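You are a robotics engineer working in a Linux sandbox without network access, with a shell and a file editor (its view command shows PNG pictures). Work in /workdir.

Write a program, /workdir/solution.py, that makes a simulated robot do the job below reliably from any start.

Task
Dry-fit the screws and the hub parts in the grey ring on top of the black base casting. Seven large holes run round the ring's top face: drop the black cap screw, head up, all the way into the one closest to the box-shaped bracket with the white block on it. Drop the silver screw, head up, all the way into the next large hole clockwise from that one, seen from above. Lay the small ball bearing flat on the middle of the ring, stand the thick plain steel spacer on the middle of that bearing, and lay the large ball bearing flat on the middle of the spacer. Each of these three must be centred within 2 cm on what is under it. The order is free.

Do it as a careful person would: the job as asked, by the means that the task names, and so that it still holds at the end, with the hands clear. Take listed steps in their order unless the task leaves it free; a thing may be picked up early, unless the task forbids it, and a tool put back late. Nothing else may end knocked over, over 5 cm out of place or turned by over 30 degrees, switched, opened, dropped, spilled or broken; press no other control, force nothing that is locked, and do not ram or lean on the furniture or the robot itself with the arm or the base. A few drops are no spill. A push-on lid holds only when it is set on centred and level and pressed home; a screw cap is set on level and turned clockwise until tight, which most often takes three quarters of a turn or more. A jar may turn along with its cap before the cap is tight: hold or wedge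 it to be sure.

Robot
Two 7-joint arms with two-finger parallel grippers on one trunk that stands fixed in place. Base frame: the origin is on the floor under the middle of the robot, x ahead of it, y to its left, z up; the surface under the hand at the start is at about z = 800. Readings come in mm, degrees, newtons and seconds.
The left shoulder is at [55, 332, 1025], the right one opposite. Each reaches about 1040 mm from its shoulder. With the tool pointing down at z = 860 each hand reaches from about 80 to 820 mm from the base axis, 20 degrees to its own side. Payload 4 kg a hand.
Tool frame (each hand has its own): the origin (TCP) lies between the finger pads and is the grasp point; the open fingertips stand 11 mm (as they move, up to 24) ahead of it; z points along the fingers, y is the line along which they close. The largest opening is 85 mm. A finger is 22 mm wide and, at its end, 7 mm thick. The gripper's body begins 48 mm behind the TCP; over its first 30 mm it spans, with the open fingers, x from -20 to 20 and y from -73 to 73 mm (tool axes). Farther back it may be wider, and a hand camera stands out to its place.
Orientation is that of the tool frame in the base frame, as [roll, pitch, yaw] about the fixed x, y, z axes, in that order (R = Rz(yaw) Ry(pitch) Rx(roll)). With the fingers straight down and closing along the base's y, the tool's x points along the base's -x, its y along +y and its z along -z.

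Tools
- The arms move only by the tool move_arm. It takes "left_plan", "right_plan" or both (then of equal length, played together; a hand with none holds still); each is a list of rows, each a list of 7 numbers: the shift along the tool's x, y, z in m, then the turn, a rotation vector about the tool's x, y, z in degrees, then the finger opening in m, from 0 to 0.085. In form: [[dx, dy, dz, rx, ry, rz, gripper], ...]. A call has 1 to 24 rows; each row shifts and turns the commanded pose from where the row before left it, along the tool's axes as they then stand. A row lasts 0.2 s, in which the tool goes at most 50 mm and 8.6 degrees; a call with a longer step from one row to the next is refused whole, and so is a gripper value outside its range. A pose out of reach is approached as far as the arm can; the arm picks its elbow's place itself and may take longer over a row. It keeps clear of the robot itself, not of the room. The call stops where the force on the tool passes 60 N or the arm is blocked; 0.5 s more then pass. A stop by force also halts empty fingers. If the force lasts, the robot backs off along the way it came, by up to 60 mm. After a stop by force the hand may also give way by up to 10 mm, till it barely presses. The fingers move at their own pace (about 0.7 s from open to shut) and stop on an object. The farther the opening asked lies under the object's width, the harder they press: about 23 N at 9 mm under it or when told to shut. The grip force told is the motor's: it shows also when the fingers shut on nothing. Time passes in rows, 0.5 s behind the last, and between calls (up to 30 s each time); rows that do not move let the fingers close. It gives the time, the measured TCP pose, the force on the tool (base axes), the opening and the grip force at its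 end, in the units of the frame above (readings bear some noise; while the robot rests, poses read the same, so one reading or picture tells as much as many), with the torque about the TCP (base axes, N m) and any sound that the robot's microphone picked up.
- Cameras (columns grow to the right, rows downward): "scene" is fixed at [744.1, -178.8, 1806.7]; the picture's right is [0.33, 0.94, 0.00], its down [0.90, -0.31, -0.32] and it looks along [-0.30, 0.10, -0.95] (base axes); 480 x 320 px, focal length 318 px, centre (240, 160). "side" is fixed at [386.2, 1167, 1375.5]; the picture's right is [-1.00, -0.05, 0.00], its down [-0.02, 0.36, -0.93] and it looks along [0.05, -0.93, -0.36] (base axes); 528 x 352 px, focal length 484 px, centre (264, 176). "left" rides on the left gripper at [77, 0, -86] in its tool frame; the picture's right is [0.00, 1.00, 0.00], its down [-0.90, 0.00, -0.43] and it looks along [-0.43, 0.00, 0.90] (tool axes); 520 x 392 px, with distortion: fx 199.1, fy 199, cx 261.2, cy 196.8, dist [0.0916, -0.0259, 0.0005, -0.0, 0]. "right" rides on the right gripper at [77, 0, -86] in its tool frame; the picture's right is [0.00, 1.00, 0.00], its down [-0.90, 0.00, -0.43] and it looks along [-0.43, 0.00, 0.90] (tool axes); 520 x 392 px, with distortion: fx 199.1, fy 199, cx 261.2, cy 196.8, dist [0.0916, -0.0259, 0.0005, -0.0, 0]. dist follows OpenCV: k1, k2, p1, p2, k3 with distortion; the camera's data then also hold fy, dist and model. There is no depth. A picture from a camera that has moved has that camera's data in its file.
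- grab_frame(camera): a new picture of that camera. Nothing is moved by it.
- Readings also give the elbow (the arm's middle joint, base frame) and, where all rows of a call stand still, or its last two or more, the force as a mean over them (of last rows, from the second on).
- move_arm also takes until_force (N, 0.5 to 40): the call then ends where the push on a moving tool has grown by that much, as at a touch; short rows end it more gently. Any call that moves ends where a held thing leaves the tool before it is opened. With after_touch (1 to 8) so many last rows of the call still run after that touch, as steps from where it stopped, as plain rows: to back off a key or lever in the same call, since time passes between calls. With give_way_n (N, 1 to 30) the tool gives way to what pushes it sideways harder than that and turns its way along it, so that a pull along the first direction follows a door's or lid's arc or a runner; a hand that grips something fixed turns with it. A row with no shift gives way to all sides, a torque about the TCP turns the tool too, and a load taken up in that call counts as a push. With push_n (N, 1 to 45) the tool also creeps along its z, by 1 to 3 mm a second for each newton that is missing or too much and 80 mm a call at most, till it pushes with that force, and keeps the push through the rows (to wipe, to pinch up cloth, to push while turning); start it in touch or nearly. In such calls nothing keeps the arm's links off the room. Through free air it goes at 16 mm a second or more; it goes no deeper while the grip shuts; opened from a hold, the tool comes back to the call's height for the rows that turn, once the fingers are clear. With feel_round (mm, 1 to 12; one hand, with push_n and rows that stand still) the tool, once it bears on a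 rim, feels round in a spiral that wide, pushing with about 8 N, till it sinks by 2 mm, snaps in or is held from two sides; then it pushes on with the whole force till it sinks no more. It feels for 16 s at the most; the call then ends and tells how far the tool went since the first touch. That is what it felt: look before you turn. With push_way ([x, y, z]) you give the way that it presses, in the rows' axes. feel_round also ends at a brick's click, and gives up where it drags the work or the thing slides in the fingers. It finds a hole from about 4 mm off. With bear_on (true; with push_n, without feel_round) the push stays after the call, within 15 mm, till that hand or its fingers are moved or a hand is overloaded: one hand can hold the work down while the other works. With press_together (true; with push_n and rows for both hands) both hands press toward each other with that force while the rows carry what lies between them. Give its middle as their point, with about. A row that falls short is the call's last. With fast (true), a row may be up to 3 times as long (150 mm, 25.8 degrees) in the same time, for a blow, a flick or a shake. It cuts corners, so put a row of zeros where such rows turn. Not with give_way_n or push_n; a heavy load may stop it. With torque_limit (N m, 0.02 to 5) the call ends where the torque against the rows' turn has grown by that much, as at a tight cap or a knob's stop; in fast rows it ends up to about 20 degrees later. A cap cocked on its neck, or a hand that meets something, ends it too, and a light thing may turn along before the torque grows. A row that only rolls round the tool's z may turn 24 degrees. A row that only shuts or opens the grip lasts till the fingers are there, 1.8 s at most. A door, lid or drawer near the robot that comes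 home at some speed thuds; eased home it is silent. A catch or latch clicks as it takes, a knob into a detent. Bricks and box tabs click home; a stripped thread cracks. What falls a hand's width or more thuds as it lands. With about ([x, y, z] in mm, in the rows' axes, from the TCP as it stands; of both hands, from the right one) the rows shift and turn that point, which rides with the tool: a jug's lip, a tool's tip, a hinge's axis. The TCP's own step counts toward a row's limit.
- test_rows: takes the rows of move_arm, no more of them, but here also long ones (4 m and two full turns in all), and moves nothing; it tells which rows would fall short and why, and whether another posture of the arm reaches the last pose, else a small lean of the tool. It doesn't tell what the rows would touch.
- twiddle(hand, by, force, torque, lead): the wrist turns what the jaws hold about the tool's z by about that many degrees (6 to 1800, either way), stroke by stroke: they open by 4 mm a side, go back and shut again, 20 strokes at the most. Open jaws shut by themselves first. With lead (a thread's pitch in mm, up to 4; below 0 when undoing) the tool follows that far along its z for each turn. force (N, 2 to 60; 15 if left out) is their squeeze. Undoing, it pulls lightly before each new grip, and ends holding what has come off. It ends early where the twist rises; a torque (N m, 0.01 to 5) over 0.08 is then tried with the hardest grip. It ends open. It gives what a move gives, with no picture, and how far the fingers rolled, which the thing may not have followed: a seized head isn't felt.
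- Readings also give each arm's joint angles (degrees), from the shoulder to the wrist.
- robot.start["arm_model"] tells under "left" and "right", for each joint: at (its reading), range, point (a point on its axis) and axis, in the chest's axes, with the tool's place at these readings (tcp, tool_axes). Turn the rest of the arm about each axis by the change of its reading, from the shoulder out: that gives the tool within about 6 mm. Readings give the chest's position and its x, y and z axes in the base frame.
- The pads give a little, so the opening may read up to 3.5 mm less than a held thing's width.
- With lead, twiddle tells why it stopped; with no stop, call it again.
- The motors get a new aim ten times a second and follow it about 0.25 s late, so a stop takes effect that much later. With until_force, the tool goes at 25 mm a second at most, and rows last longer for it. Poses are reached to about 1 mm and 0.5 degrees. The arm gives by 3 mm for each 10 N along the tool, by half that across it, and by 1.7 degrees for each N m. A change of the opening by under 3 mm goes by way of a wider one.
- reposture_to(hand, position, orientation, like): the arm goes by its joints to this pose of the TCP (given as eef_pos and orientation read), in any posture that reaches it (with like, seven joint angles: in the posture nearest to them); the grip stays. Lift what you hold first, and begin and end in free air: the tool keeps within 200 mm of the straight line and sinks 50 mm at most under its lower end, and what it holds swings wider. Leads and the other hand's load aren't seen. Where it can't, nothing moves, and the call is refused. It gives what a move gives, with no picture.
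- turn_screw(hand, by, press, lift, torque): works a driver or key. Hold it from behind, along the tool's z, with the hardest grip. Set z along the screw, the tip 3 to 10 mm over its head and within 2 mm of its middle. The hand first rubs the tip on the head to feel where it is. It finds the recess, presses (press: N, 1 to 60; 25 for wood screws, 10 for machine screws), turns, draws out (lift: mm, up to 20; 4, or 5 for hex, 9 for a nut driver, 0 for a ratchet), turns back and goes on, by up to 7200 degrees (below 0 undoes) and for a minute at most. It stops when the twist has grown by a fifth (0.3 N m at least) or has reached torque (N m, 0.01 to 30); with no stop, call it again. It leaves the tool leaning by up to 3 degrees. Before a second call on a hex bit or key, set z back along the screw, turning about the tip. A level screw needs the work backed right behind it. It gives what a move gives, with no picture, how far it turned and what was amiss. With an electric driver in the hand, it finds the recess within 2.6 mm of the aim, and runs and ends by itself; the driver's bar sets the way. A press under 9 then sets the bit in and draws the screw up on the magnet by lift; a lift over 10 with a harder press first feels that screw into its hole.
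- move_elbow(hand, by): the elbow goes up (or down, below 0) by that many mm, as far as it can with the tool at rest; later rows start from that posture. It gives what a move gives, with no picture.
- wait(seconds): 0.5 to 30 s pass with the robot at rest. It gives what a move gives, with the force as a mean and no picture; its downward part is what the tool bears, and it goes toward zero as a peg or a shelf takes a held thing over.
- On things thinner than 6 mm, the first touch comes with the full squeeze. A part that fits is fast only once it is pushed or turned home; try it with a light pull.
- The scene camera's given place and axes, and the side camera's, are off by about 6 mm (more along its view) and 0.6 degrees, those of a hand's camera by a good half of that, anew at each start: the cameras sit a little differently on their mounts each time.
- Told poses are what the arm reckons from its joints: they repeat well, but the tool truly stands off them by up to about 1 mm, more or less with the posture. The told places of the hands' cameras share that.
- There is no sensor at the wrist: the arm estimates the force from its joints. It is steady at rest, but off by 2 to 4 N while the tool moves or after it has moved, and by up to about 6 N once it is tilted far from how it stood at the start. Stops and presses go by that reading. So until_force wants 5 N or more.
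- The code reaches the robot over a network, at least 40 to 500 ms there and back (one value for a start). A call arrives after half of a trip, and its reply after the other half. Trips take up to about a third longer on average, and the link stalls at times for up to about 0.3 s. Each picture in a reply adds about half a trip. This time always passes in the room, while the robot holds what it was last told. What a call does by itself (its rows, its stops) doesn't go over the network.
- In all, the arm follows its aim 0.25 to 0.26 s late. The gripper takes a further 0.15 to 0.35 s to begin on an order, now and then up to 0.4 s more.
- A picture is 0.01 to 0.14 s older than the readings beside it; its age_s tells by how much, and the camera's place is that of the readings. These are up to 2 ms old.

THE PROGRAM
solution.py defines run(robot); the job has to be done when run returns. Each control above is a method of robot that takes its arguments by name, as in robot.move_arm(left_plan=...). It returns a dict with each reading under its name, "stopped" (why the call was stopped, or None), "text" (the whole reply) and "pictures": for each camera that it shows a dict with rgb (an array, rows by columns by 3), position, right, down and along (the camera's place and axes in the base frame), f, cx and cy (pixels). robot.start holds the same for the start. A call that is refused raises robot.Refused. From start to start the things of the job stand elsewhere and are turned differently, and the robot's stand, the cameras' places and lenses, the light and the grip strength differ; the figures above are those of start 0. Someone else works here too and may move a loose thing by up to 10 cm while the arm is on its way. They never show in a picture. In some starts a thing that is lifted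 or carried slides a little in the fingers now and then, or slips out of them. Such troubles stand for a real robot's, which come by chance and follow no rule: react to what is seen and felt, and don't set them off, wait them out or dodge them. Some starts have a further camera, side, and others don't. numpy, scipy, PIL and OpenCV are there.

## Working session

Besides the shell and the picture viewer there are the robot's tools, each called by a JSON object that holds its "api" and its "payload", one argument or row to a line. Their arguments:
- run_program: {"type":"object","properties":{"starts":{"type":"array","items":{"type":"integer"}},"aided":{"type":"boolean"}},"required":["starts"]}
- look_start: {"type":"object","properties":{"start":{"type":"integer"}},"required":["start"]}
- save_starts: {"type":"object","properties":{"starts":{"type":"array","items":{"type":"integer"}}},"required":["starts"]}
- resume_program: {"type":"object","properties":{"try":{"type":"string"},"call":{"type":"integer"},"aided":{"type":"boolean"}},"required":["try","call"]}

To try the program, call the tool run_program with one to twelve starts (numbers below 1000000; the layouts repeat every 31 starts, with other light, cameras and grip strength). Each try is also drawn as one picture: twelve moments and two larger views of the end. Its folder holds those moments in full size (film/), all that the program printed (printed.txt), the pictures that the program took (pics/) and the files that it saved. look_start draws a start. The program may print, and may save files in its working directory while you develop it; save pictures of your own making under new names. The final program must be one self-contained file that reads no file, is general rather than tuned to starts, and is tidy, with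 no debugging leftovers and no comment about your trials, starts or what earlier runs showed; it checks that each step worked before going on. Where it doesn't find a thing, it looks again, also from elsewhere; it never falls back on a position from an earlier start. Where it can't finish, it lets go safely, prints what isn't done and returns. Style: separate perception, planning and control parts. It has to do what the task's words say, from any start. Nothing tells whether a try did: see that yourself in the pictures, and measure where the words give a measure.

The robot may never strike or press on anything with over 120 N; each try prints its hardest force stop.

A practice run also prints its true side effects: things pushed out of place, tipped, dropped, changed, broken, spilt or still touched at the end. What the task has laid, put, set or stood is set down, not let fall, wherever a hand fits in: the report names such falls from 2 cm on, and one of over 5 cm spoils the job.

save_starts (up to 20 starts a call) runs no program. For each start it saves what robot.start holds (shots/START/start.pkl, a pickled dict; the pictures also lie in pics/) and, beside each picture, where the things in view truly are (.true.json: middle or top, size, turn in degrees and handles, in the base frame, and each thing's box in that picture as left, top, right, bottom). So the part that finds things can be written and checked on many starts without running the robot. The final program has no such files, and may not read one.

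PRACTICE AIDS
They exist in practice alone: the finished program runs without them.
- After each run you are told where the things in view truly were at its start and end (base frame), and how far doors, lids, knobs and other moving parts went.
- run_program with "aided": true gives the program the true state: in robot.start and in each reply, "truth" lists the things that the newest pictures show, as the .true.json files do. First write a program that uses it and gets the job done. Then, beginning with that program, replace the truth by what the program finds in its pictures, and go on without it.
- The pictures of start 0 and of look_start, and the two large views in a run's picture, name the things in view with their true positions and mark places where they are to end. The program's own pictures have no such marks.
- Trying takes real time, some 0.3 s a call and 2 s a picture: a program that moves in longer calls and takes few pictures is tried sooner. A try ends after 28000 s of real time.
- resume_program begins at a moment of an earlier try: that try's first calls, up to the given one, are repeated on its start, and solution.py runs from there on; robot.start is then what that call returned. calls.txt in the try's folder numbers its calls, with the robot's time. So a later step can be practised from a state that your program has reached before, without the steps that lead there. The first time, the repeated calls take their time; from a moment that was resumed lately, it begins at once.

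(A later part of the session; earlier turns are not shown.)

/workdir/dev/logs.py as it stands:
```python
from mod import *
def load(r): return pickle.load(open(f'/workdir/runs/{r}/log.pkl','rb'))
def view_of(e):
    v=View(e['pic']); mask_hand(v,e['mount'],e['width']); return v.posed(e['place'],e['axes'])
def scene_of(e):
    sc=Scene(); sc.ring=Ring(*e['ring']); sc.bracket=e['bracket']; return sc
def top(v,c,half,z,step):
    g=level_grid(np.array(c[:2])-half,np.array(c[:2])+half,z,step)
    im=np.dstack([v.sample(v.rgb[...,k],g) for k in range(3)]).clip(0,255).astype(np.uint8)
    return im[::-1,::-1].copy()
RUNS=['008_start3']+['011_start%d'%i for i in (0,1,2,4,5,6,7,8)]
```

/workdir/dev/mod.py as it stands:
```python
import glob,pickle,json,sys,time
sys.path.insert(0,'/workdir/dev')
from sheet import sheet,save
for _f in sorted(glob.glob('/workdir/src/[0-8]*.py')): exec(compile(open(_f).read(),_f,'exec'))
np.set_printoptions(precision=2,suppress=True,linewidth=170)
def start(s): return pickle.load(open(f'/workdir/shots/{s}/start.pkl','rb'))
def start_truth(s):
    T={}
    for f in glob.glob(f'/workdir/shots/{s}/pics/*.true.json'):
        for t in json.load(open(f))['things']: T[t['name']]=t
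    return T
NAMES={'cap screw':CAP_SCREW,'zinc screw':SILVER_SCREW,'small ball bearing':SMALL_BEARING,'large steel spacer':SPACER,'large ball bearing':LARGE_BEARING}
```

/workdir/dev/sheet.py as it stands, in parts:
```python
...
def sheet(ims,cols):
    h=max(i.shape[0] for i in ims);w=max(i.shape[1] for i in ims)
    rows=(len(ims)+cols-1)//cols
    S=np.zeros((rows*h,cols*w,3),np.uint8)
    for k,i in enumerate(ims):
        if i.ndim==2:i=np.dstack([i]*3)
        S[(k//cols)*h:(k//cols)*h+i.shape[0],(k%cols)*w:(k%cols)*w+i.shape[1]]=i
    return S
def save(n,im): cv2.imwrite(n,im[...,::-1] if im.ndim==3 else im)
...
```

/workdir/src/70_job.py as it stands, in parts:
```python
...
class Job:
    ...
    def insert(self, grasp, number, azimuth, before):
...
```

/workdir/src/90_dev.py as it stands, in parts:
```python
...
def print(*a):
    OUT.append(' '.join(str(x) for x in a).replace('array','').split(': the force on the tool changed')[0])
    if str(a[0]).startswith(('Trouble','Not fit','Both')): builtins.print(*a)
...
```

{"api": "run_program", "payload": {
  "starts": [2,10,11,12,13,14,15,16],
  "aided": true
}}

```text
start 2: the program ran to its end; ended at 297 s after 147 calls; force stops 0; side effects: none; picture: runs/015_start2/film.png
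truly, at the start (base frame, mm): cap screw middle [498.0, 51.0, 806.0], turned -90.0 degrees; front ring hole top [600.0, -200.0, 1108.0], turned -90.0 degrees; zinc screw middle [532.0, 150.0, 805.0], turned -90.0 degrees; front left ring hole top [635.0, -139.0, 1108.0], turned -90.0 degrees; small ball bearing middle [335.0, -14.0, 807.0], turned 126.0 degrees; gear ring face top [670.0, -200.0, 1134.0], turned -90.0 degrees; large steel spacer middle [239.0, -8.0, 817.0], turned 180.0 degrees; large ball bearing middle [268.0, 140.0, 809.0], turned -21.0 degrees; route card middle [540.0, 320.0, 801.0], turned -86.0 degrees; base casting middle [667.0, -200.0, 967.0], turned -90.0 degrees; oil bottle cap middle [720.0, 190.0, 1003.0], turned -90.0 degrees; pin tray middle [493.0, 550.0, 812.0], turned -90.0 degrees; pre-inked stamp middle [700.0, 350.0, 834.0], turned -90.0 degrees; oil bottle middle [720.0, 190.0, 904.0], turned -90.0 degrees
truly, at the end (base frame, mm): cap screw middle [600.0, -200.0, 1131.0], turned -51.0 degrees; front ring hole top [600.0, -200.0, 1108.0], turned -90.0 degrees; zinc screw middle [634.0, -139.0, 1127.0], turned 26.0 degrees; front left ring hole top [635.0, -139.0, 1108.0], turned -90.0 degrees; small ball bearing middle [671.0, -198.0, 1131.0], turned 146.0 degrees; gear ring face top [670.0, -200.0, 1134.0], turned -90.0 degrees; large steel spacer middle [671.0, -197.0, 1156.0], turned 62.0 degrees; large ball bearing middle [671.0, -197.0, 1182.0], turned -74.0 degrees; base casting middle [667.0, -200.0, 967.0], turned -90.0 degrees
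Both screws and the three hub parts are fitted.

start 10: the program ran to its end; ended at 247 s after 146 calls; force stops 0; side effects: none; picture: runs/015_start10/film.png
truly, at the start (base frame, mm): cap screw middle [548.0, 1.0, 806.0], turned -90.0 degrees; front ring hole top [650.0, -250.0, 1108.0], turned -90.0 degrees; zinc screw middle [582.0, 100.0, 805.0], turned -90.0 degrees; front left ring hole top [685.0, -189.0, 1108.0], turned -90.0 degrees; small ball bearing middle [352.0, 44.0, 807.0], turned 174.0 degrees; gear ring face top [720.0, -250.0, 1134.0], turned -90.0 degrees; large steel spacer middle [446.0, -10.0, 817.0], turned -26.0 degrees; large ball bearing middle [412.0, 138.0, 809.0], turned -110.0 degrees; route card middle [590.0, 270.0, 801.0], turned -86.0 degrees; pin tray middle [543.0, 500.0, 812.0], turned -90.0 degrees; base casting middle [717.0, -250.0, 967.0], turned -90.0 degrees
truly, at the end (base frame, mm): cap screw middle [651.0, -250.0, 1131.0], turned -30.0 degrees; front ring hole top [650.0, -250.0, 1108.0], turned -90.0 degrees; zinc screw middle [685.0, -189.0, 1127.0], turned 34.0 degrees; front left ring hole top [685.0, -189.0, 1108.0], turned -90.0 degrees; small ball bearing middle [719.0, -248.0, 1131.0], turned 151.0 degrees; gear ring face top [720.0, -250.0, 1134.0], turned -90.0 degrees; large steel spacer middle [719.0, -249.0, 1156.0], turned -56.0 degrees; large ball bearing middle [718.0, -250.0, 1182.0], turned -160.0 degrees
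Both screws and the three hub parts are fitted.

start 11: the program ran to its end; ended at 238 s after 142 calls; force stops 0; side effects: none; picture: runs/015_start11/film.png
truly, at the start (base frame, mm): cap screw middle [548.0, 51.0, 806.0], turned -90.0 degrees; front ring hole top [650.0, -200.0, 1108.0], turned -90.0 degrees; zinc screw middle [582.0, 150.0, 805.0], turned -90.0 degrees; front left ring hole top [685.0, -139.0, 1108.0], turned -90.0 degrees; small ball bearing middle [463.0, 15.0, 807.0], turned -168.0 degrees; gear ring face top [720.0, -200.0, 1134.0], turned -90.0 degrees; large steel spacer middle [327.0, 131.0, 817.0], turned 16.0 degrees; large ball bearing middle [398.0, 372.0, 809.0], turned -137.0 degrees; route card middle [590.0, 320.0, 801.0], turned -86.0 degrees; base casting middle [717.0, -200.0, 967.0], turned -90.0 degrees; pin tray middle [543.0, 550.0, 812.0], turned -90.0 degrees; oil bottle cap middle [770.0, 190.0, 1003.0], turned -90.0 degrees
truly, at the end (base frame, mm): cap screw middle [650.0, -200.0, 1131.0], turned -1.0 degrees; front ring hole top [650.0, -200.0, 1108.0], turned -90.0 degrees; zinc screw middle [684.0, -140.0, 1127.0], turned -7.0 degrees; front left ring hole top [685.0, -139.0, 1108.0], turned -90.0 degrees; small ball bearing middle [721.0, -200.0, 1131.0], turned -169.0 degrees; gear ring face top [720.0, -200.0, 1134.0], turned -90.0 degrees; large steel spacer middle [718.0, -201.0, 1156.0], turned -26.0 degrees; large ball bearing middle [716.0, -202.0, 1182.0], turned 166.0 degrees
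Both screws and the three hub parts are fitted.

start 12: the program ran to its end; ended at 442 s after 272 calls; force stops 0; side effects: none; picture: runs/015_start12/film.png
truly, at the start (base frame, mm): cap screw middle [498.0, 51.0, 806.0], turned -90.0 degrees; front ring hole top [600.0, -200.0, 1108.0], turned -90.0 degrees; zinc screw middle [532.0, 150.0, 805.0], turned -90.0 degrees; front left ring hole top [635.0, -139.0, 1108.0], turned -90.0 degrees; small ball bearing middle [285.0, -131.0, 807.0], turned 17.0 degrees; gear ring face top [670.0, -200.0, 1134.0], turned -90.0 degrees; large steel spacer middle [281.0, 120.0, 817.0], turned -99.0 degrees; large ball bearing middle [265.0, 396.0, 809.0], turned -145.0 degrees; route card middle [540.0, 320.0, 801.0], turned -86.0 degrees; base casting middle [667.0, -200.0, 967.0], turned -90.0 degrees; oil bottle cap middle [720.0, 190.0, 1003.0], turned -90.0 degrees; pin tray middle [493.0, 550.0, 812.0], turned -90.0 degrees; pre-inked stamp middle [700.0, 350.0, 834.0], turned -90.0 degrees; oil bottle middle [720.0, 190.0, 904.0], turned -90.0 degrees
truly, at the end (base frame, mm): cap screw middle [600.0, -201.0, 1131.0], turned -51.0 degrees; front ring hole top [600.0, -200.0, 1108.0], turned -90.0 degrees; zinc screw middle [635.0, -139.0, 1127.0], turned 144.0 degrees; front left ring hole top [635.0, -139.0, 1108.0], turned -90.0 degrees; small ball bearing middle [669.0, -200.0, 1131.0], turned 79.0 degrees; gear ring face top [670.0, -200.0, 1134.0], turned -90.0 degrees; large steel spacer middle [670.0, -199.0, 1156.0], turned -128.0 degrees; large ball bearing middle [671.0, -199.0, 1182.0], turned 156.0 degrees; base casting middle [667.0, -200.0, 967.0], turned -90.0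 degrees
Trouble: the silver screw doesn't hang upright.
Trouble: the silver screw isn't seen under the fingers.
Trouble: the spacer has slipped out of the fingers.
Trouble: the large bearing has slipped out of the fingers.
Both screws and the three hub parts are fitted.

start 13: the program ran to its end; ended at 280 s after 165 calls; force stops 0; side effects: none; picture: runs/015_start13/film.png
truly, at the start (base frame, mm): cap screw middle [498.0, 51.0, 806.0], turned -90.0 degrees; front ring hole top [600.0, -200.0, 1108.0], turned -90.0 degrees; zinc screw middle [532.0, 150.0, 805.0], turned -90.0 degrees; front left ring hole top [635.0, -139.0, 1108.0], turned -90.0 degrees; small ball bearing middle [366.0, -335.0, 807.0], turned -136.0 degrees; gear ring face top [670.0, -200.0, 1134.0], turned -90.0 degrees; large steel spacer middle [413.0, -170.0, 817.0], turned -96.0 degrees; large ball bearing middle [341.0, 405.0, 809.0], turned 113.0 degrees; route card middle [540.0, 320.0, 801.0], turned -86.0 degrees; base casting middle [667.0, -200.0, 967.0], turned -90.0 degrees; oil bottle cap middle [720.0, 190.0, 1003.0], turned -90.0 degrees; pin tray middle [493.0, 550.0, 812.0], turned -90.0 degrees; pre-inked stamp middle [700.0, 350.0, 834.0], turned -90.0 degrees; oil bottle middle [720.0, 190.0, 904.0], turned -90.0 degrees
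truly, at the end (base frame, mm): cap screw middle [599.0, -200.0, 1131.0], turned -33.0 degrees; front ring hole top [600.0, -200.0, 1108.0], turned -90.0 degrees; zinc screw middle [635.0, -139.0, 1127.0], turned 41.0 degrees; front left ring hole top [635.0, -139.0, 1108.0], turned -90.0 degrees; small ball bearing middle [671.0, -198.0, 1131.0], turned -59.0 degrees; gear ring face top [670.0, -200.0, 1134.0], turned -90.0 degrees; large steel spacer middle [670.0, -198.0, 1156.0], turned -59.0 degrees; large ball bearing middle [670.0, -198.0, 1182.0], turned 56.0 degrees; base casting middle [667.0, -200.0, 967.0], turned -90.0 degrees
Trouble: the fingers shut to 0 mm, which isn't the small bearing's width.
Both screws and the three hub parts are fitted.

start 14: the program ran to its end; ended at 301 s after 175 calls; force stops 0; side effects: none; picture: runs/015_start14/film.png
truly, at the start (base frame, mm): cap screw middle [498.0, 51.0, 806.0], turned -90.0 degrees; front ring hole top [600.0, -200.0, 1108.0], turned -90.0 degrees; zinc screw middle [532.0, 150.0, 805.0], turned -90.0 degrees; front left ring hole top [635.0, -139.0, 1108.0], turned -90.0 degrees; small ball bearing middle [344.0, -63.0, 807.0], turned -178.0 degrees; gear ring face top [670.0, -200.0, 1134.0], turned -90.0 degrees; large steel spacer middle [382.0, -153.0, 817.0], turned -154.0 degrees; large ball bearing middle [351.0, 27.0, 809.0], turned -164.0 degrees; route card middle [540.0, 320.0, 801.0], turned -86.0 degrees; base casting middle [667.0, -200.0, 967.0], turned -90.0 degrees; oil bottle cap middle [720.0, 190.0, 1003.0], turned -90.0 degrees; pin tray middle [493.0, 550.0, 812.0], turned -90.0 degrees; pre-inked stamp middle [700.0, 350.0, 834.0],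 turned -90.0 degrees; oil bottle middle [720.0, 190.0, 904.0], turned -90.0 degrees
truly, at the end (base frame, mm): cap screw middle [601.0, -200.0, 1131.0], turned -34.0 degrees; front ring hole top [600.0, -200.0, 1108.0], turned -90.0 degrees; zinc screw middle [635.0, -140.0, 1127.0], turned -2.0 degrees; front left ring hole top [635.0, -139.0, 1108.0], turned -90.0 degrees; small ball bearing middle [670.0, -200.0, 1131.0], turned 90.0 degrees; gear ring face top [670.0, -200.0, 1134.0], turned -90.0 degrees; large steel spacer middle [670.0, -200.0, 1156.0], turned -106.0 degrees; large ball bearing middle [671.0, -201.0, 1182.0], turned -172.0 degrees; base casting middle [667.0, -200.0, 967.0], turned -90.0 degrees
Trouble: the spacer has slipped out of the fingers.
Trouble: the spacer has slipped out of the fingers.
Both screws and the three hub parts are fitted.

start 15: the program ran to its end; ended at 399 s after 239 calls; force stops 0; side effects: none; picture: runs/015_start15/film.png
truly, at the start (base frame, mm): cap screw middle [498.0, 101.0, 806.0], turned -90.0 degrees; front ring hole top [600.0, -150.0, 1108.0], turned -90.0 degrees; zinc screw middle [532.0, 200.0, 805.0], turned -90.0 degrees; front left ring hole top [635.0, -89.0, 1108.0], turned -90.0 degrees; small ball bearing middle [423.0, -187.0, 807.0], turned -124.0 degrees; gear ring face top [670.0, -150.0, 1134.0], turned -90.0 degrees; large steel spacer middle [255.0, 180.0, 817.0], turned 136.0 degrees; large ball bearing middle [311.0, 463.0, 809.0], turned 46.0 degrees; route card middle [540.0, 370.0, 801.0], turned -86.0 degrees; oil bottle cap middle [720.0, 240.0, 1003.0], turned -90.0 degrees; base casting middle [667.0, -150.0, 967.0], turned -90.0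 degrees; pin tray middle [493.0, 600.0, 812.0], turned -90.0 degrees; oil bottle middle [720.0, 240.0, 904.0], turned -90.0 degrees; pre-inked stamp middle [700.0, 400.0, 834.0], turned -90.0 degrees
truly, at the end (base frame, mm): cap screw middle [599.0, -150.0, 1131.0], turned -22.0 degrees; front ring hole top [600.0, -150.0, 1108.0], turned -90.0 degrees; zinc screw middle [635.0, -89.0, 1127.0], turned 72.0 degrees; front left ring hole top [635.0, -89.0, 1108.0], turned -90.0 degrees; small ball bearing middle [670.0, -149.0, 1131.0], turned -79.0 degrees; gear ring face top [670.0, -150.0, 1134.0], turned -90.0 degrees; large steel spacer middle [669.0, -149.0, 1156.0], turned 83.0 degrees; large ball bearing middle [669.0, -150.0, 1182.0], turned -11.0 degrees; base casting middle [667.0, -150.0, 967.0], turned -90.0 degrees
Trouble: the silver screw has slipped out of the fingers.
Trouble: the silver screw has slipped out of the fingers.
Trouble: the fingers shut to 0 mm, which isn't the silver screw's width.
Trouble: the fingers shut to 0 mm, which isn't the silver screw's width.
Trouble? no register
Trouble? no register
Trouble? no register
Trouble? no register
Trouble? no register
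Both screws and the three hub parts are fitted.

start 16: the program ran to its end; ended at 250 s after 157 calls; force stops 0; side effects: none; picture: runs/015_start16/film.png
truly, at the start (base frame, mm): cap screw middle [498.0, 1.0, 806.0], turned -90.0 degrees; front ring hole top [600.0, -250.0, 1108.0], turned -90.0 degrees; zinc screw middle [532.0, 100.0, 805.0], turned -90.0 degrees; front left ring hole top [635.0, -189.0, 1108.0], turned -90.0 degrees; small ball bearing middle [314.0, -320.0, 807.0], turned -87.0 degrees; gear ring face top [670.0, -250.0, 1134.0], turned -90.0 degrees; large steel spacer middle [250.0, -129.0, 817.0], turned -35.0 degrees; large ball bearing middle [404.0, 255.0, 809.0], turned 149.0 degrees; base casting middle [667.0, -250.0, 967.0], turned -90.0 degrees; route card middle [540.0, 270.0, 801.0], turned -86.0 degrees; pin tray middle [493.0, 500.0, 812.0], turned -90.0 degrees; oil bottle cap middle [720.0, 140.0, 1003.0], turned -90.0 degrees; pre-inked stamp middle [700.0, 300.0, 834.0], turned -90.0 degrees
truly, at the end (base frame, mm): cap screw middle [600.0, -250.0, 1131.0], turned -36.0 degrees; front ring hole top [600.0, -250.0, 1108.0], turned -90.0 degrees; zinc screw middle [635.0, -189.0, 1127.0], turned 16.0 degrees; front left ring hole top [635.0, -189.0, 1108.0], turned -90.0 degrees; small ball bearing middle [669.0, -248.0, 1131.0], turned 29.0 degrees; gear ring face top [670.0, -250.0, 1134.0], turned -90.0 degrees; large steel spacer middle [668.0, -248.0, 1156.0], turned -143.0 degrees; large ball bearing middle [667.0, -247.0, 1182.0], turned 98.0 degrees; base casting middle [667.0, -250.0, 967.0], turned -90.0 degrees
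Both screws and the three hub parts are fitted.
```

```bash
cd /workdir && cat > dev/brief.sh <<'E'
#!/bin/bash
# brief.sh run from to
sed -n "${2:-1},${3:-9999}p" /workdir/runs/$1/dev.txt | sed 's/ F \[[^]]*\] q \[[^]]*\] el \[[^]]*\]//; s/np.float64//g; s/ \+/ /g; s/\(\.[0-9][0-9]\)[0-9]\+/\1/g' | cut -c1-${4:-200}
E
chmod +x dev/brief.sh; dev/brief.sh 015_start12 | grep -n -E "hanging|Trouble|inserted|felt|standing|truth: zinc|left log" | head -40; echo; dev/brief.sh 015_start13 | grep -B14 -A8 "Trouble"; echo; dev/brief.sh 015_start15 | grep -n -E "hanging|Trouble|inserted|felt|standing|truth: zinc|seen.*silver|left the|w 0.0" | head -50
```

```text
29: truth: zinc screw [566.0, -138.0, 1236.0] tilt 1 yaw 18.0
30: #30 picture left log 5
32: truth: zinc screw [634.0, -140.0, 1162.0] tilt 1 yaw 18.0
34: #33 picture left log 7
35:hanging (([-2.3, 0. , -2.3]), 2.81) 0.50 14.68 hole [ 632.9 -138.7 1133.8]
37: truth: zinc screw [635.0, -138.0, 1165.0] tilt 3 yaw 18.0
39: #36 picture left log 9
40:hanging (([1.8, 0. , 0.3]), -3.18) 0.41 17.25 hole [ 634.1 -139.2 1133.5]
43: #39 picture left log 11
44:hanging (([-0.3, 0. , -1.5]), -3.18) 0.48 16.78 hole [ 633.1 -139. 1133.2]
45:Trouble: the silver screw doesn't hang upright.
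60: truth: zinc screw [530.0, 166.0, 805.0] tilt 86 yaw -29.0
76: truth: zinc screw [563.0, -140.0, 1232.0] tilt 2 yaw 179.0
77: #72 picture left log 15
79: truth: zinc screw [635.0, -139.0, 1160.0] tilt 1 yaw 180.0
81: #75 picture left log 17
82:hanging None 0.05 13.33 hole [ 633. -138.8 1133.4]
83:Trouble: the silver screw isn't seen under the fingers.
97: truth: zinc screw [533.0, 164.0, 805.0] tilt 86 yaw -77.0
113: truth: zinc screw [561.0, -139.0, 1235.0] tilt 1 yaw 151.0
114: #107 picture left log 21
116: truth: zinc screw [632.0, -139.0, 1164.0] tilt 1 yaw 151.0
118: #110 picture left log 23
119:hanging (([-4.3, 0. , -0.5]), 1.96) 0.51 13.33 hole [ 632.6 -139.4 1133.2]
122:inserted [ 0.1 0. -15.6]
125: truth: zinc screw [635.0, -139.0, 1127.0] tilt 0 yaw 144.0
126: #115 picture left log 24
127:standing -0.71 0.56
145: #133 picture left log 27
149: #136 picture left log 29
150:hanging (([-1.6, 0.4, -3.5]), -1.68) 0.92 20.50 hole [ 598.3 -200.6 1135.1]
154:inserted [ 0.1 0.2 -19.6]
158: #142 picture left log 30
159:standing 0.21 0.57
212:Trouble: the spacer has slipped out of the fingers.
273:Trouble: the large bearing has slipped out of the fingers.

 #82 t159 move R 4 [299.0, -239.8, 1000.7] w 85.2 
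 #83 picture right log 18
 seen: [('small b', ([ 364.7, -335.1, 800. ]), 0.98, 0, 0, ([-1.3, -0.1])), ('spacer', ([ 410.6, -170.1, 800. ]), 0.81, 0, 0, ([-2.4, -0.1]))]
 #85 t164 move R 16 [365.4, -329.3, 936.7] w 85.2 
 #86 picture right log 19
 seen: [('small b', ([ 365.9, -334.2, 800. ]), 0.99, 0, 0, ([-0.1, 0.8]))]
 #87 t166 move R 3 [366.0, -327.5, 866.1] w 85.2 
 truth: small ball bearing [393.0, -312.0, 808.0] tilt 0 yaw -141.0
 #88 picture right log 20
 seen: [('small b', ([ 373.7, -327.5, 800. ]), 0.98, 0, 0, ([-19.3, -15.5]))]
 #89 t168 move R 1 [373.4, -322.2, 856.8] w 75.1 
 #90 t170 move R 8 [373.7, -320.6, 826.3] w 75.1 
 #91 t172 move R 1 [373.8, -320.5, 826.4] w 0.0 
 #92 t174 move R 1 [373.8, -320.5, 826.4] w 75.6 
Trouble: the fingers shut to 0 mm, which isn't the small bearing's width.
 #93 t175 move R 4 [373.6, -321.1, 910.8] w 75.6 
 #95 t179 move R 15 [399.5, -279.0, 1259.4] w 75.6 
 #96 t181 repo R 0 [400.7, -280.2, 1260.5] w 75.6 
 #97 t182 move R 1 [400.1, -279.7, 1259.8] w 85.2 
 #99 t186 move R 15 [372.6, -321.5, 936.1] w 85.2 
 truth: small ball bearing [425.0, -285.0, 807.0] tilt 0 yaw -139.0
 #100 picture right log 21
 seen: [('small b', ([ 425.4, -283.8, 800. ]), 0.98, 0, 0, ([0.4, 1.2]))]

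15: seen: [('spacer', ([252.1, 178.3, 800. ]), 0.63, 0, 0, ([-2.9, -1.7])), ('black c', ([494.8, 100.6, 800. ]), 0.92, 346, 0, ([-3.2, -0.4])), ('silver ', ([529.4, 199.9, 800. ]), 1.0, 192, 0, ([-2.6, -
18: seen: [('black c', ([496.8, 100.8, 800. ]), 0.98, 345, 0, ([-1.2, -0.2])), ('silver ', ([530.2, 199.9, 800. ]), 1.0, 194, 0, ([-1.8, -0.1]))]
21: seen: [('black c', ([496.9, 101.4, 800. ]), 0.91, 343, 0, ([-1.1, 0.4])), ('silver ', ([530. , 200.3, 800. ]), 1.0, 194, 0, ([-2. , 0.3]))]
25: #25 t53 move R 5 [515.8, 195.6, 852.2] w 0.0 stopped in row 3 (right hand): the held thing left the tool; the commanded pose is now the measured one 
26:Trouble: the silver screw has slipped out of the fingers.
27: #26 t54 move R 3 [514.1, 194.3, 906.9] w 0.0 
28: #28 t60 move R 24 [418.4, -79.2, 1159.3] w 0.0 
29: #29 t61 move R 5 [399.3, -279.8, 1259.8] w 0.0 
30: #30 t62 repo R 0 [400.2, -279.1, 1259.7] w 0.0 
33: truth: zinc screw [543.0, 198.0, 805.0] tilt 86 yaw 128.0
35: seen: [('spacer', ([252.1, 178.7, 800. ]), 0.71, 0, 0, ([-2.9, -1.3])), ('black c', ([494.8, 100.8, 800. ]), 0.92, 346, 0, ([-3.2, -0.2])), ('silver ', ([540.4, 197.4, 800. ]), 1.0, 205, 0, ([-2.6, -
38: seen: [('black c', ([497.2, 100.9, 800. ]), 0.98, 345, 0, ([-0.8, -0.1])), ('silver ', ([542.3, 197.4, 800. ]), 1.0, 206, 0, ([-0.7, -0.6]))]
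41: seen: [('black c', ([496.9, 101.4, 800. ]), 0.96, 344, 0, ([-1.1, 0.4])), ('silver ', ([540.6, 196.8, 800. ]), 0.99, 204, 0, ([-2.4, -1.2]))]
45: #43 t89 move R 5 [526.0, 189.2, 850.8] w 0.0 stopped in row 3 (right hand): the held thing left the tool; the commanded pose is now the measured one 
46:Trouble: the silver screw has slipped out of the fingers.
47: #44 t90 move R 3 [525.2, 189.6, 913.2] w 0.0 
48: #46 t96 move R 24 [426.7, 0.3, 1120.5] w 0.0 
49: #47 t98 move R 7 [400.6, -279.1, 1261.4] w 0.0 
50: #48 t99 repo R 0 [399.8, -280.2, 1259.9] w 0.0 
54: seen: [('spacer', ([252.7, 178.6, 800. ]), 0.64, 0, 0, ([-2.3, -1.4])), ('black c', ([495.6, 101. , 800. ]), 0.93, 346, 0, ([-2.4, 0. ])), ('silver ', ([541.9, 197.4, 800. ]), 1.0, 204, 0, ([-2.1, -0
57: seen: [('black c', ([496.1, 101.6, 800. ]), 0.98, 345, 0, ([-1.9, 0.6])), ('silver ', ([542. , 197.8, 800. ]), 1.0, 204, 0, ([-2. , -0.2]))]
60: seen: [('black c', ([496.4, 101.4, 800. ]), 0.92, 345, 0, ([-1.6, 0.4])), ('silver ', ([541. , 197.2, 800. ]), 1.0, 203, 0, ([-3. , -0.8]))]
63: #60 t124 move R 1 [525.4, 192.6, 833.9] w 0.0 stopped in row 1 (right hand): the held thing left the tool; the commanded pose is now the measured one 
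65:Trouble: the fingers shut to 0 mm, which isn't the silver screw's width.
73: truth: zinc screw [547.0, 209.0, 805.0] tilt 86 yaw -73.0
75: seen: [('black c', ([496.7, 100.8, 800. ]), 0.97, 345, 0, ([-1.3, -0.2])), ('silver ', ([545.4, 207.6, 800. ]), 1.0, 200, 0, ([-1.6, -1.4]))]
78: seen: [('black c', ([496.2, 101.6, 800. ]), 0.89, 343, 0, ([-1.8, 0.6])), ('silver ', ([542.8, 207. , 800. ]), 1.0, 200, 0, ([-4.2, -2. ]))]
81: #76 t153 move R 1 [526.9, 202.7, 832.8] w 0.0 
83:Trouble: the fingers shut to 0 mm, which isn't the silver screw's width.
91: truth: zinc screw [550.0, 214.0, 805.0] tilt 86 yaw -71.0
93: seen: [('black c', ([497.1, 100.9, 800. ]), 0.98, 345, 0, ([-0.9, -0.1])), ('silver ', ([549.6, 213.2, 800. ]), 1.0, 200, 0, ([-0.4, -0.8]))]
96: seen: [('black c', ([496.5, 101.2, 800. ]), 0.78, 343, 0, ([-1.5, 0.2])), ('silver ', ([547.6, 212.8, 800. ]), 1.0, 200, 0, ([-2.4, -1.2]))]
104: truth: zinc screw [564.0, -89.0, 1233.0] tilt 1 yaw 76.0
107: truth: zinc screw [636.0, -91.0, 1162.0] tilt 1 yaw 77.0
110:Trouble? no register
111:hanging (([2.2, 0. , 1.2]), 3.18) 0.62 12.22 hole [ 632.6 -88.1 1131.4]
113: truth: zinc screw [632.0, -90.0, 1161.0] tilt 4 yaw 76.0
116:Trouble? no register
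117:hanging (([0.4, 0. , 0.7]), -3.75) 0.67 10.78 hole [ 632.5 -87.6 1131.2]
121:hanging (([-3.9, 0. , -4.6]), 0.37) 0.69 10.35 hole [ 632.2 -88.2 1131.8]
124:inserted [ -0.2 0.7 -15.6]
127: truth: zinc screw [635.0, -89.0, 1127.0] tilt 0 yaw 72.0
129:Trouble? no register
130:standing 3.53 0.56
153:Trouble? no register
154:hanging (([ 1.5, -0.1, 3.5]), 0.65) 0.95 20.48 hole [ 598.8 -148.9 1130.9]
157:inserted [0.5 0.4 5.5]
159:felt round [ 0.4 0.6 -20. ]
164:Trouble? no register
165:standing 5.78 0.57
```

```bash
cd /workdir && sed -n '19,25p;39,45p;58,64p;79,82p;97,101p' runs/015_start15/dev.txt | grep move | sed 's/ q \[[^]]*\] el \[[^]]*\]//' | cut -c1-120; cat > /tmp/a.py <<'E'
import sys; sys.path.insert(0,'/workdir/dev')
from logs import *
L=load('015_start15'); M=load('015_start12')
for i,e in enumerate(L[:24]): print(i,e['hand'],e['who'][-3:-1],e['tcp'],round(e['az']),round(e['tilt']),e['mount'])
k=[i for i,e in enumerate(L) if e['hand']=='left']
ims=[L[k[0]],L[k[1]],L[k[1]-1],M[15],M[17],M[7]]
save('/tmp/s.png',sheet([e['pic']['rgb'] for e in ims],3))
E
python /tmp/a.py
```

```text
   #20 t44 move R 3 [513.7, 197.4, 865.6] w 85.1 F [0.1, -0.9, -0.3]  
   #22 t48 move R 1 [514.2, 197.4, 856.1] w 33.9 F [-0.1, 0.1, 0.8]  
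   #23 t50 move R 8 [515.0, 195.9, 827.8] w 33.9 F [0.1, 0.3, 1.1]  
   #24 t52 move R 1 [514.5, 196.4, 829.4] w 10.9 F [-0.5, -1.1, 3.1]  
   #25 t53 move R 5 [515.8, 195.6, 852.2] w 0.0 F [-1.2, 0.4, 2.6] stopped in row 3 (right hand): the held thing left th
   #38 t81 move R 3 [527.1, 191.0, 866.8] w 85.1 F [-0.4, -1.7, 1.3]  
   #40 t84 move R 1 [526.0, 190.3, 857.4] w 35.2 F [0.1, 0.6, 1.5]  
   #41 t87 move R 8 [526.3, 190.4, 827.6] w 35.2 F [-0.6, 0.1, 0.6]  
   #42 t88 move R 1 [526.0, 190.3, 829.2] w 10.9 F [-2.3, 0.1, 3.6]  
   #43 t89 move R 5 [526.0, 189.2, 850.8] w 0.0 F [-1.4, -1.4, -0.8] stopped in row 3 (right hand): the held thing left 
   #56 t116 move R 3 [526.6, 190.8, 869.4] w 85.1 F [-1.0, 0.3, -0.1]  
   #58 t120 move R 1 [525.2, 190.8, 857.7] w 34.9 F [-0.4, -0.2, 1.6]  
   #59 t122 move R 8 [525.0, 190.7, 827.5] w 34.9 F [0.6, 0.7, 1.2]  
   #60 t124 move R 1 [525.4, 192.6, 833.9] w 0.0 F [0.5, -1.2, 1.3] stopped in row 1 (right hand): the held thing left t
   #61 t125 move R 1 [525.4, 192.6, 833.9] w 34.9 F [1.1, -0.9, -0.1]  
   #74 t150 move R 1 [527.4, 201.8, 857.5] w 34.9 F [-0.1, -0.2, 0.9]  
   #75 t152 move R 8 [526.3, 200.4, 827.4] w 34.9 F [-0.3, 0.4, -0.4]  
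   #76 t153 move R 1 [526.9, 202.7, 832.8] w 0.0 F [0.0, 0.4, 4.8]  
   #77 t154 move R 1 [526.8, 202.6, 832.9] w 34.9 F [0.9, 0.0, -0.4]  
   #90 t182 move R 1 [531.3, 206.7, 857.3] w 35.2 F [-0.9, -0.8, 0.6]  
   #91 t184 move R 8 [531.8, 206.9, 827.8] w 35.2 F [-0.1, -0.1, 1.4]  
   #92 t186 move R 1 [531.8, 206.9, 827.9] w 12.2 F [0.4, 0.0, 0.1]  
   #93 t187 move R 5 [531.6, 207.2, 937.6] w 12.2 F [0.4, -1.0, 0.8]  
   #95 t193 move R 24 [372.6, -79.4, 1234.2] w 12.2 F [-1.6, 1.5, 0.9]  
0 right ['attempt', 'survey_casting'] [ 399.5 -280.3 1260.2] 15 50 [ 74.5    2.16 -83.06]
1 right ['attempt', 'survey_casting'] [ 603.6 -168.2 1205.7] 16 50 [ 74.5    2.16 -83.06]
2 right ['glance_round', 'glance'] [ 461.5  119.1 1001.2] 48 12 [ 74.5    2.16 -83.06]
3 right ['glance_round', 'glance'] [514.4 196.2 937.4] 192 -6 [ 74.5    2.16 -83.06]
4 right ['glance_round', 'glance'] [513.7 197.4 865.6] 193 -6 [ 74.5    2.16 -83.06]
5 right ['glance_round', 'glance'] [ 460.   118.5 1001.3] 48 12 [ 74.5    2.16 -83.06]
6 right ['glance_round', 'glance'] [526.  190.8 935.8] 205 -6 [ 74.5    2.16 -83.06]
7 right ['glance_round', 'glance'] [527.1 191.  866.8] 206 -6 [ 74.5    2.16 -83.06]
8 right ['glance_round', 'glance'] [ 460.7  121.1 1000.9] 48 12 [ 74.5    2.16 -83.06]
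9 right ['glance_round', 'glance'] [525.8 190.1 937. ] 204 -12 [ 74.5    2.16 -83.06]
10 right ['glance_round', 'glance'] [526.6 190.8 869.4] 203 -12 [ 74.5    2.16 -83.06]
11 right ['glance_round', 'glance'] [528.4 190.4 936.6] 203 -6 [ 74.5    2.16 -83.06]
12 right ['glance_round', 'glance'] [529.1 201.8 868.7] 200 -12 [ 74.5    2.16 -83.06]
13 right ['glance_round', 'glance'] [526.2 201.2 937.8] 200 -12 [ 74.5    2.16 -83.06]
14 right ['glance_round', 'glance'] [533.8 208.  869.9] 200 -12 [ 74.5    2.16 -83.06]
15 left ['fit_screw', 'drop_in'] [ 632.4    2.  1108.1] -90 65 [ 78.78   1.47 -93.69]
16 right ['insert', 'line_up'] [ 612.5  -89.1 1180.8] 0 74 [ 74.5    2.16 -83.06]
17 left ['line_up', 'watch'] [ 632.4    2.  1108.1] -90 65 [ 78.78   1.47 -93.69]
18 right ['insert', 'line_up'] [ 607.3  -87.9 1178.8] 0 77 [ 74.5    2.16 -83.06]
19 left ['line_up', 'watch'] [ 632.4    2.  1108.1] -90 65 [ 78.78   1.47 -93.69]
20 right ['insert', 'line_up'] [ 608.4  -87.6 1179.6] 0 73 [ 74.5    2.16 -83.06]
21 left ['line_up', 'watch'] [ 632.4    2.  1108.1] -90 65 [ 78.78   1.47 -93.69]
22 left ['drop_in', 'watch'] [ 632.4    2.  1108.1] -90 65 [ 78.78   1.47 -93.69]
23 right ['glance_round', 'glance'] [514.8  95.7 936.5] -17 0 [ 74.5    2.16 -83.06]
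```

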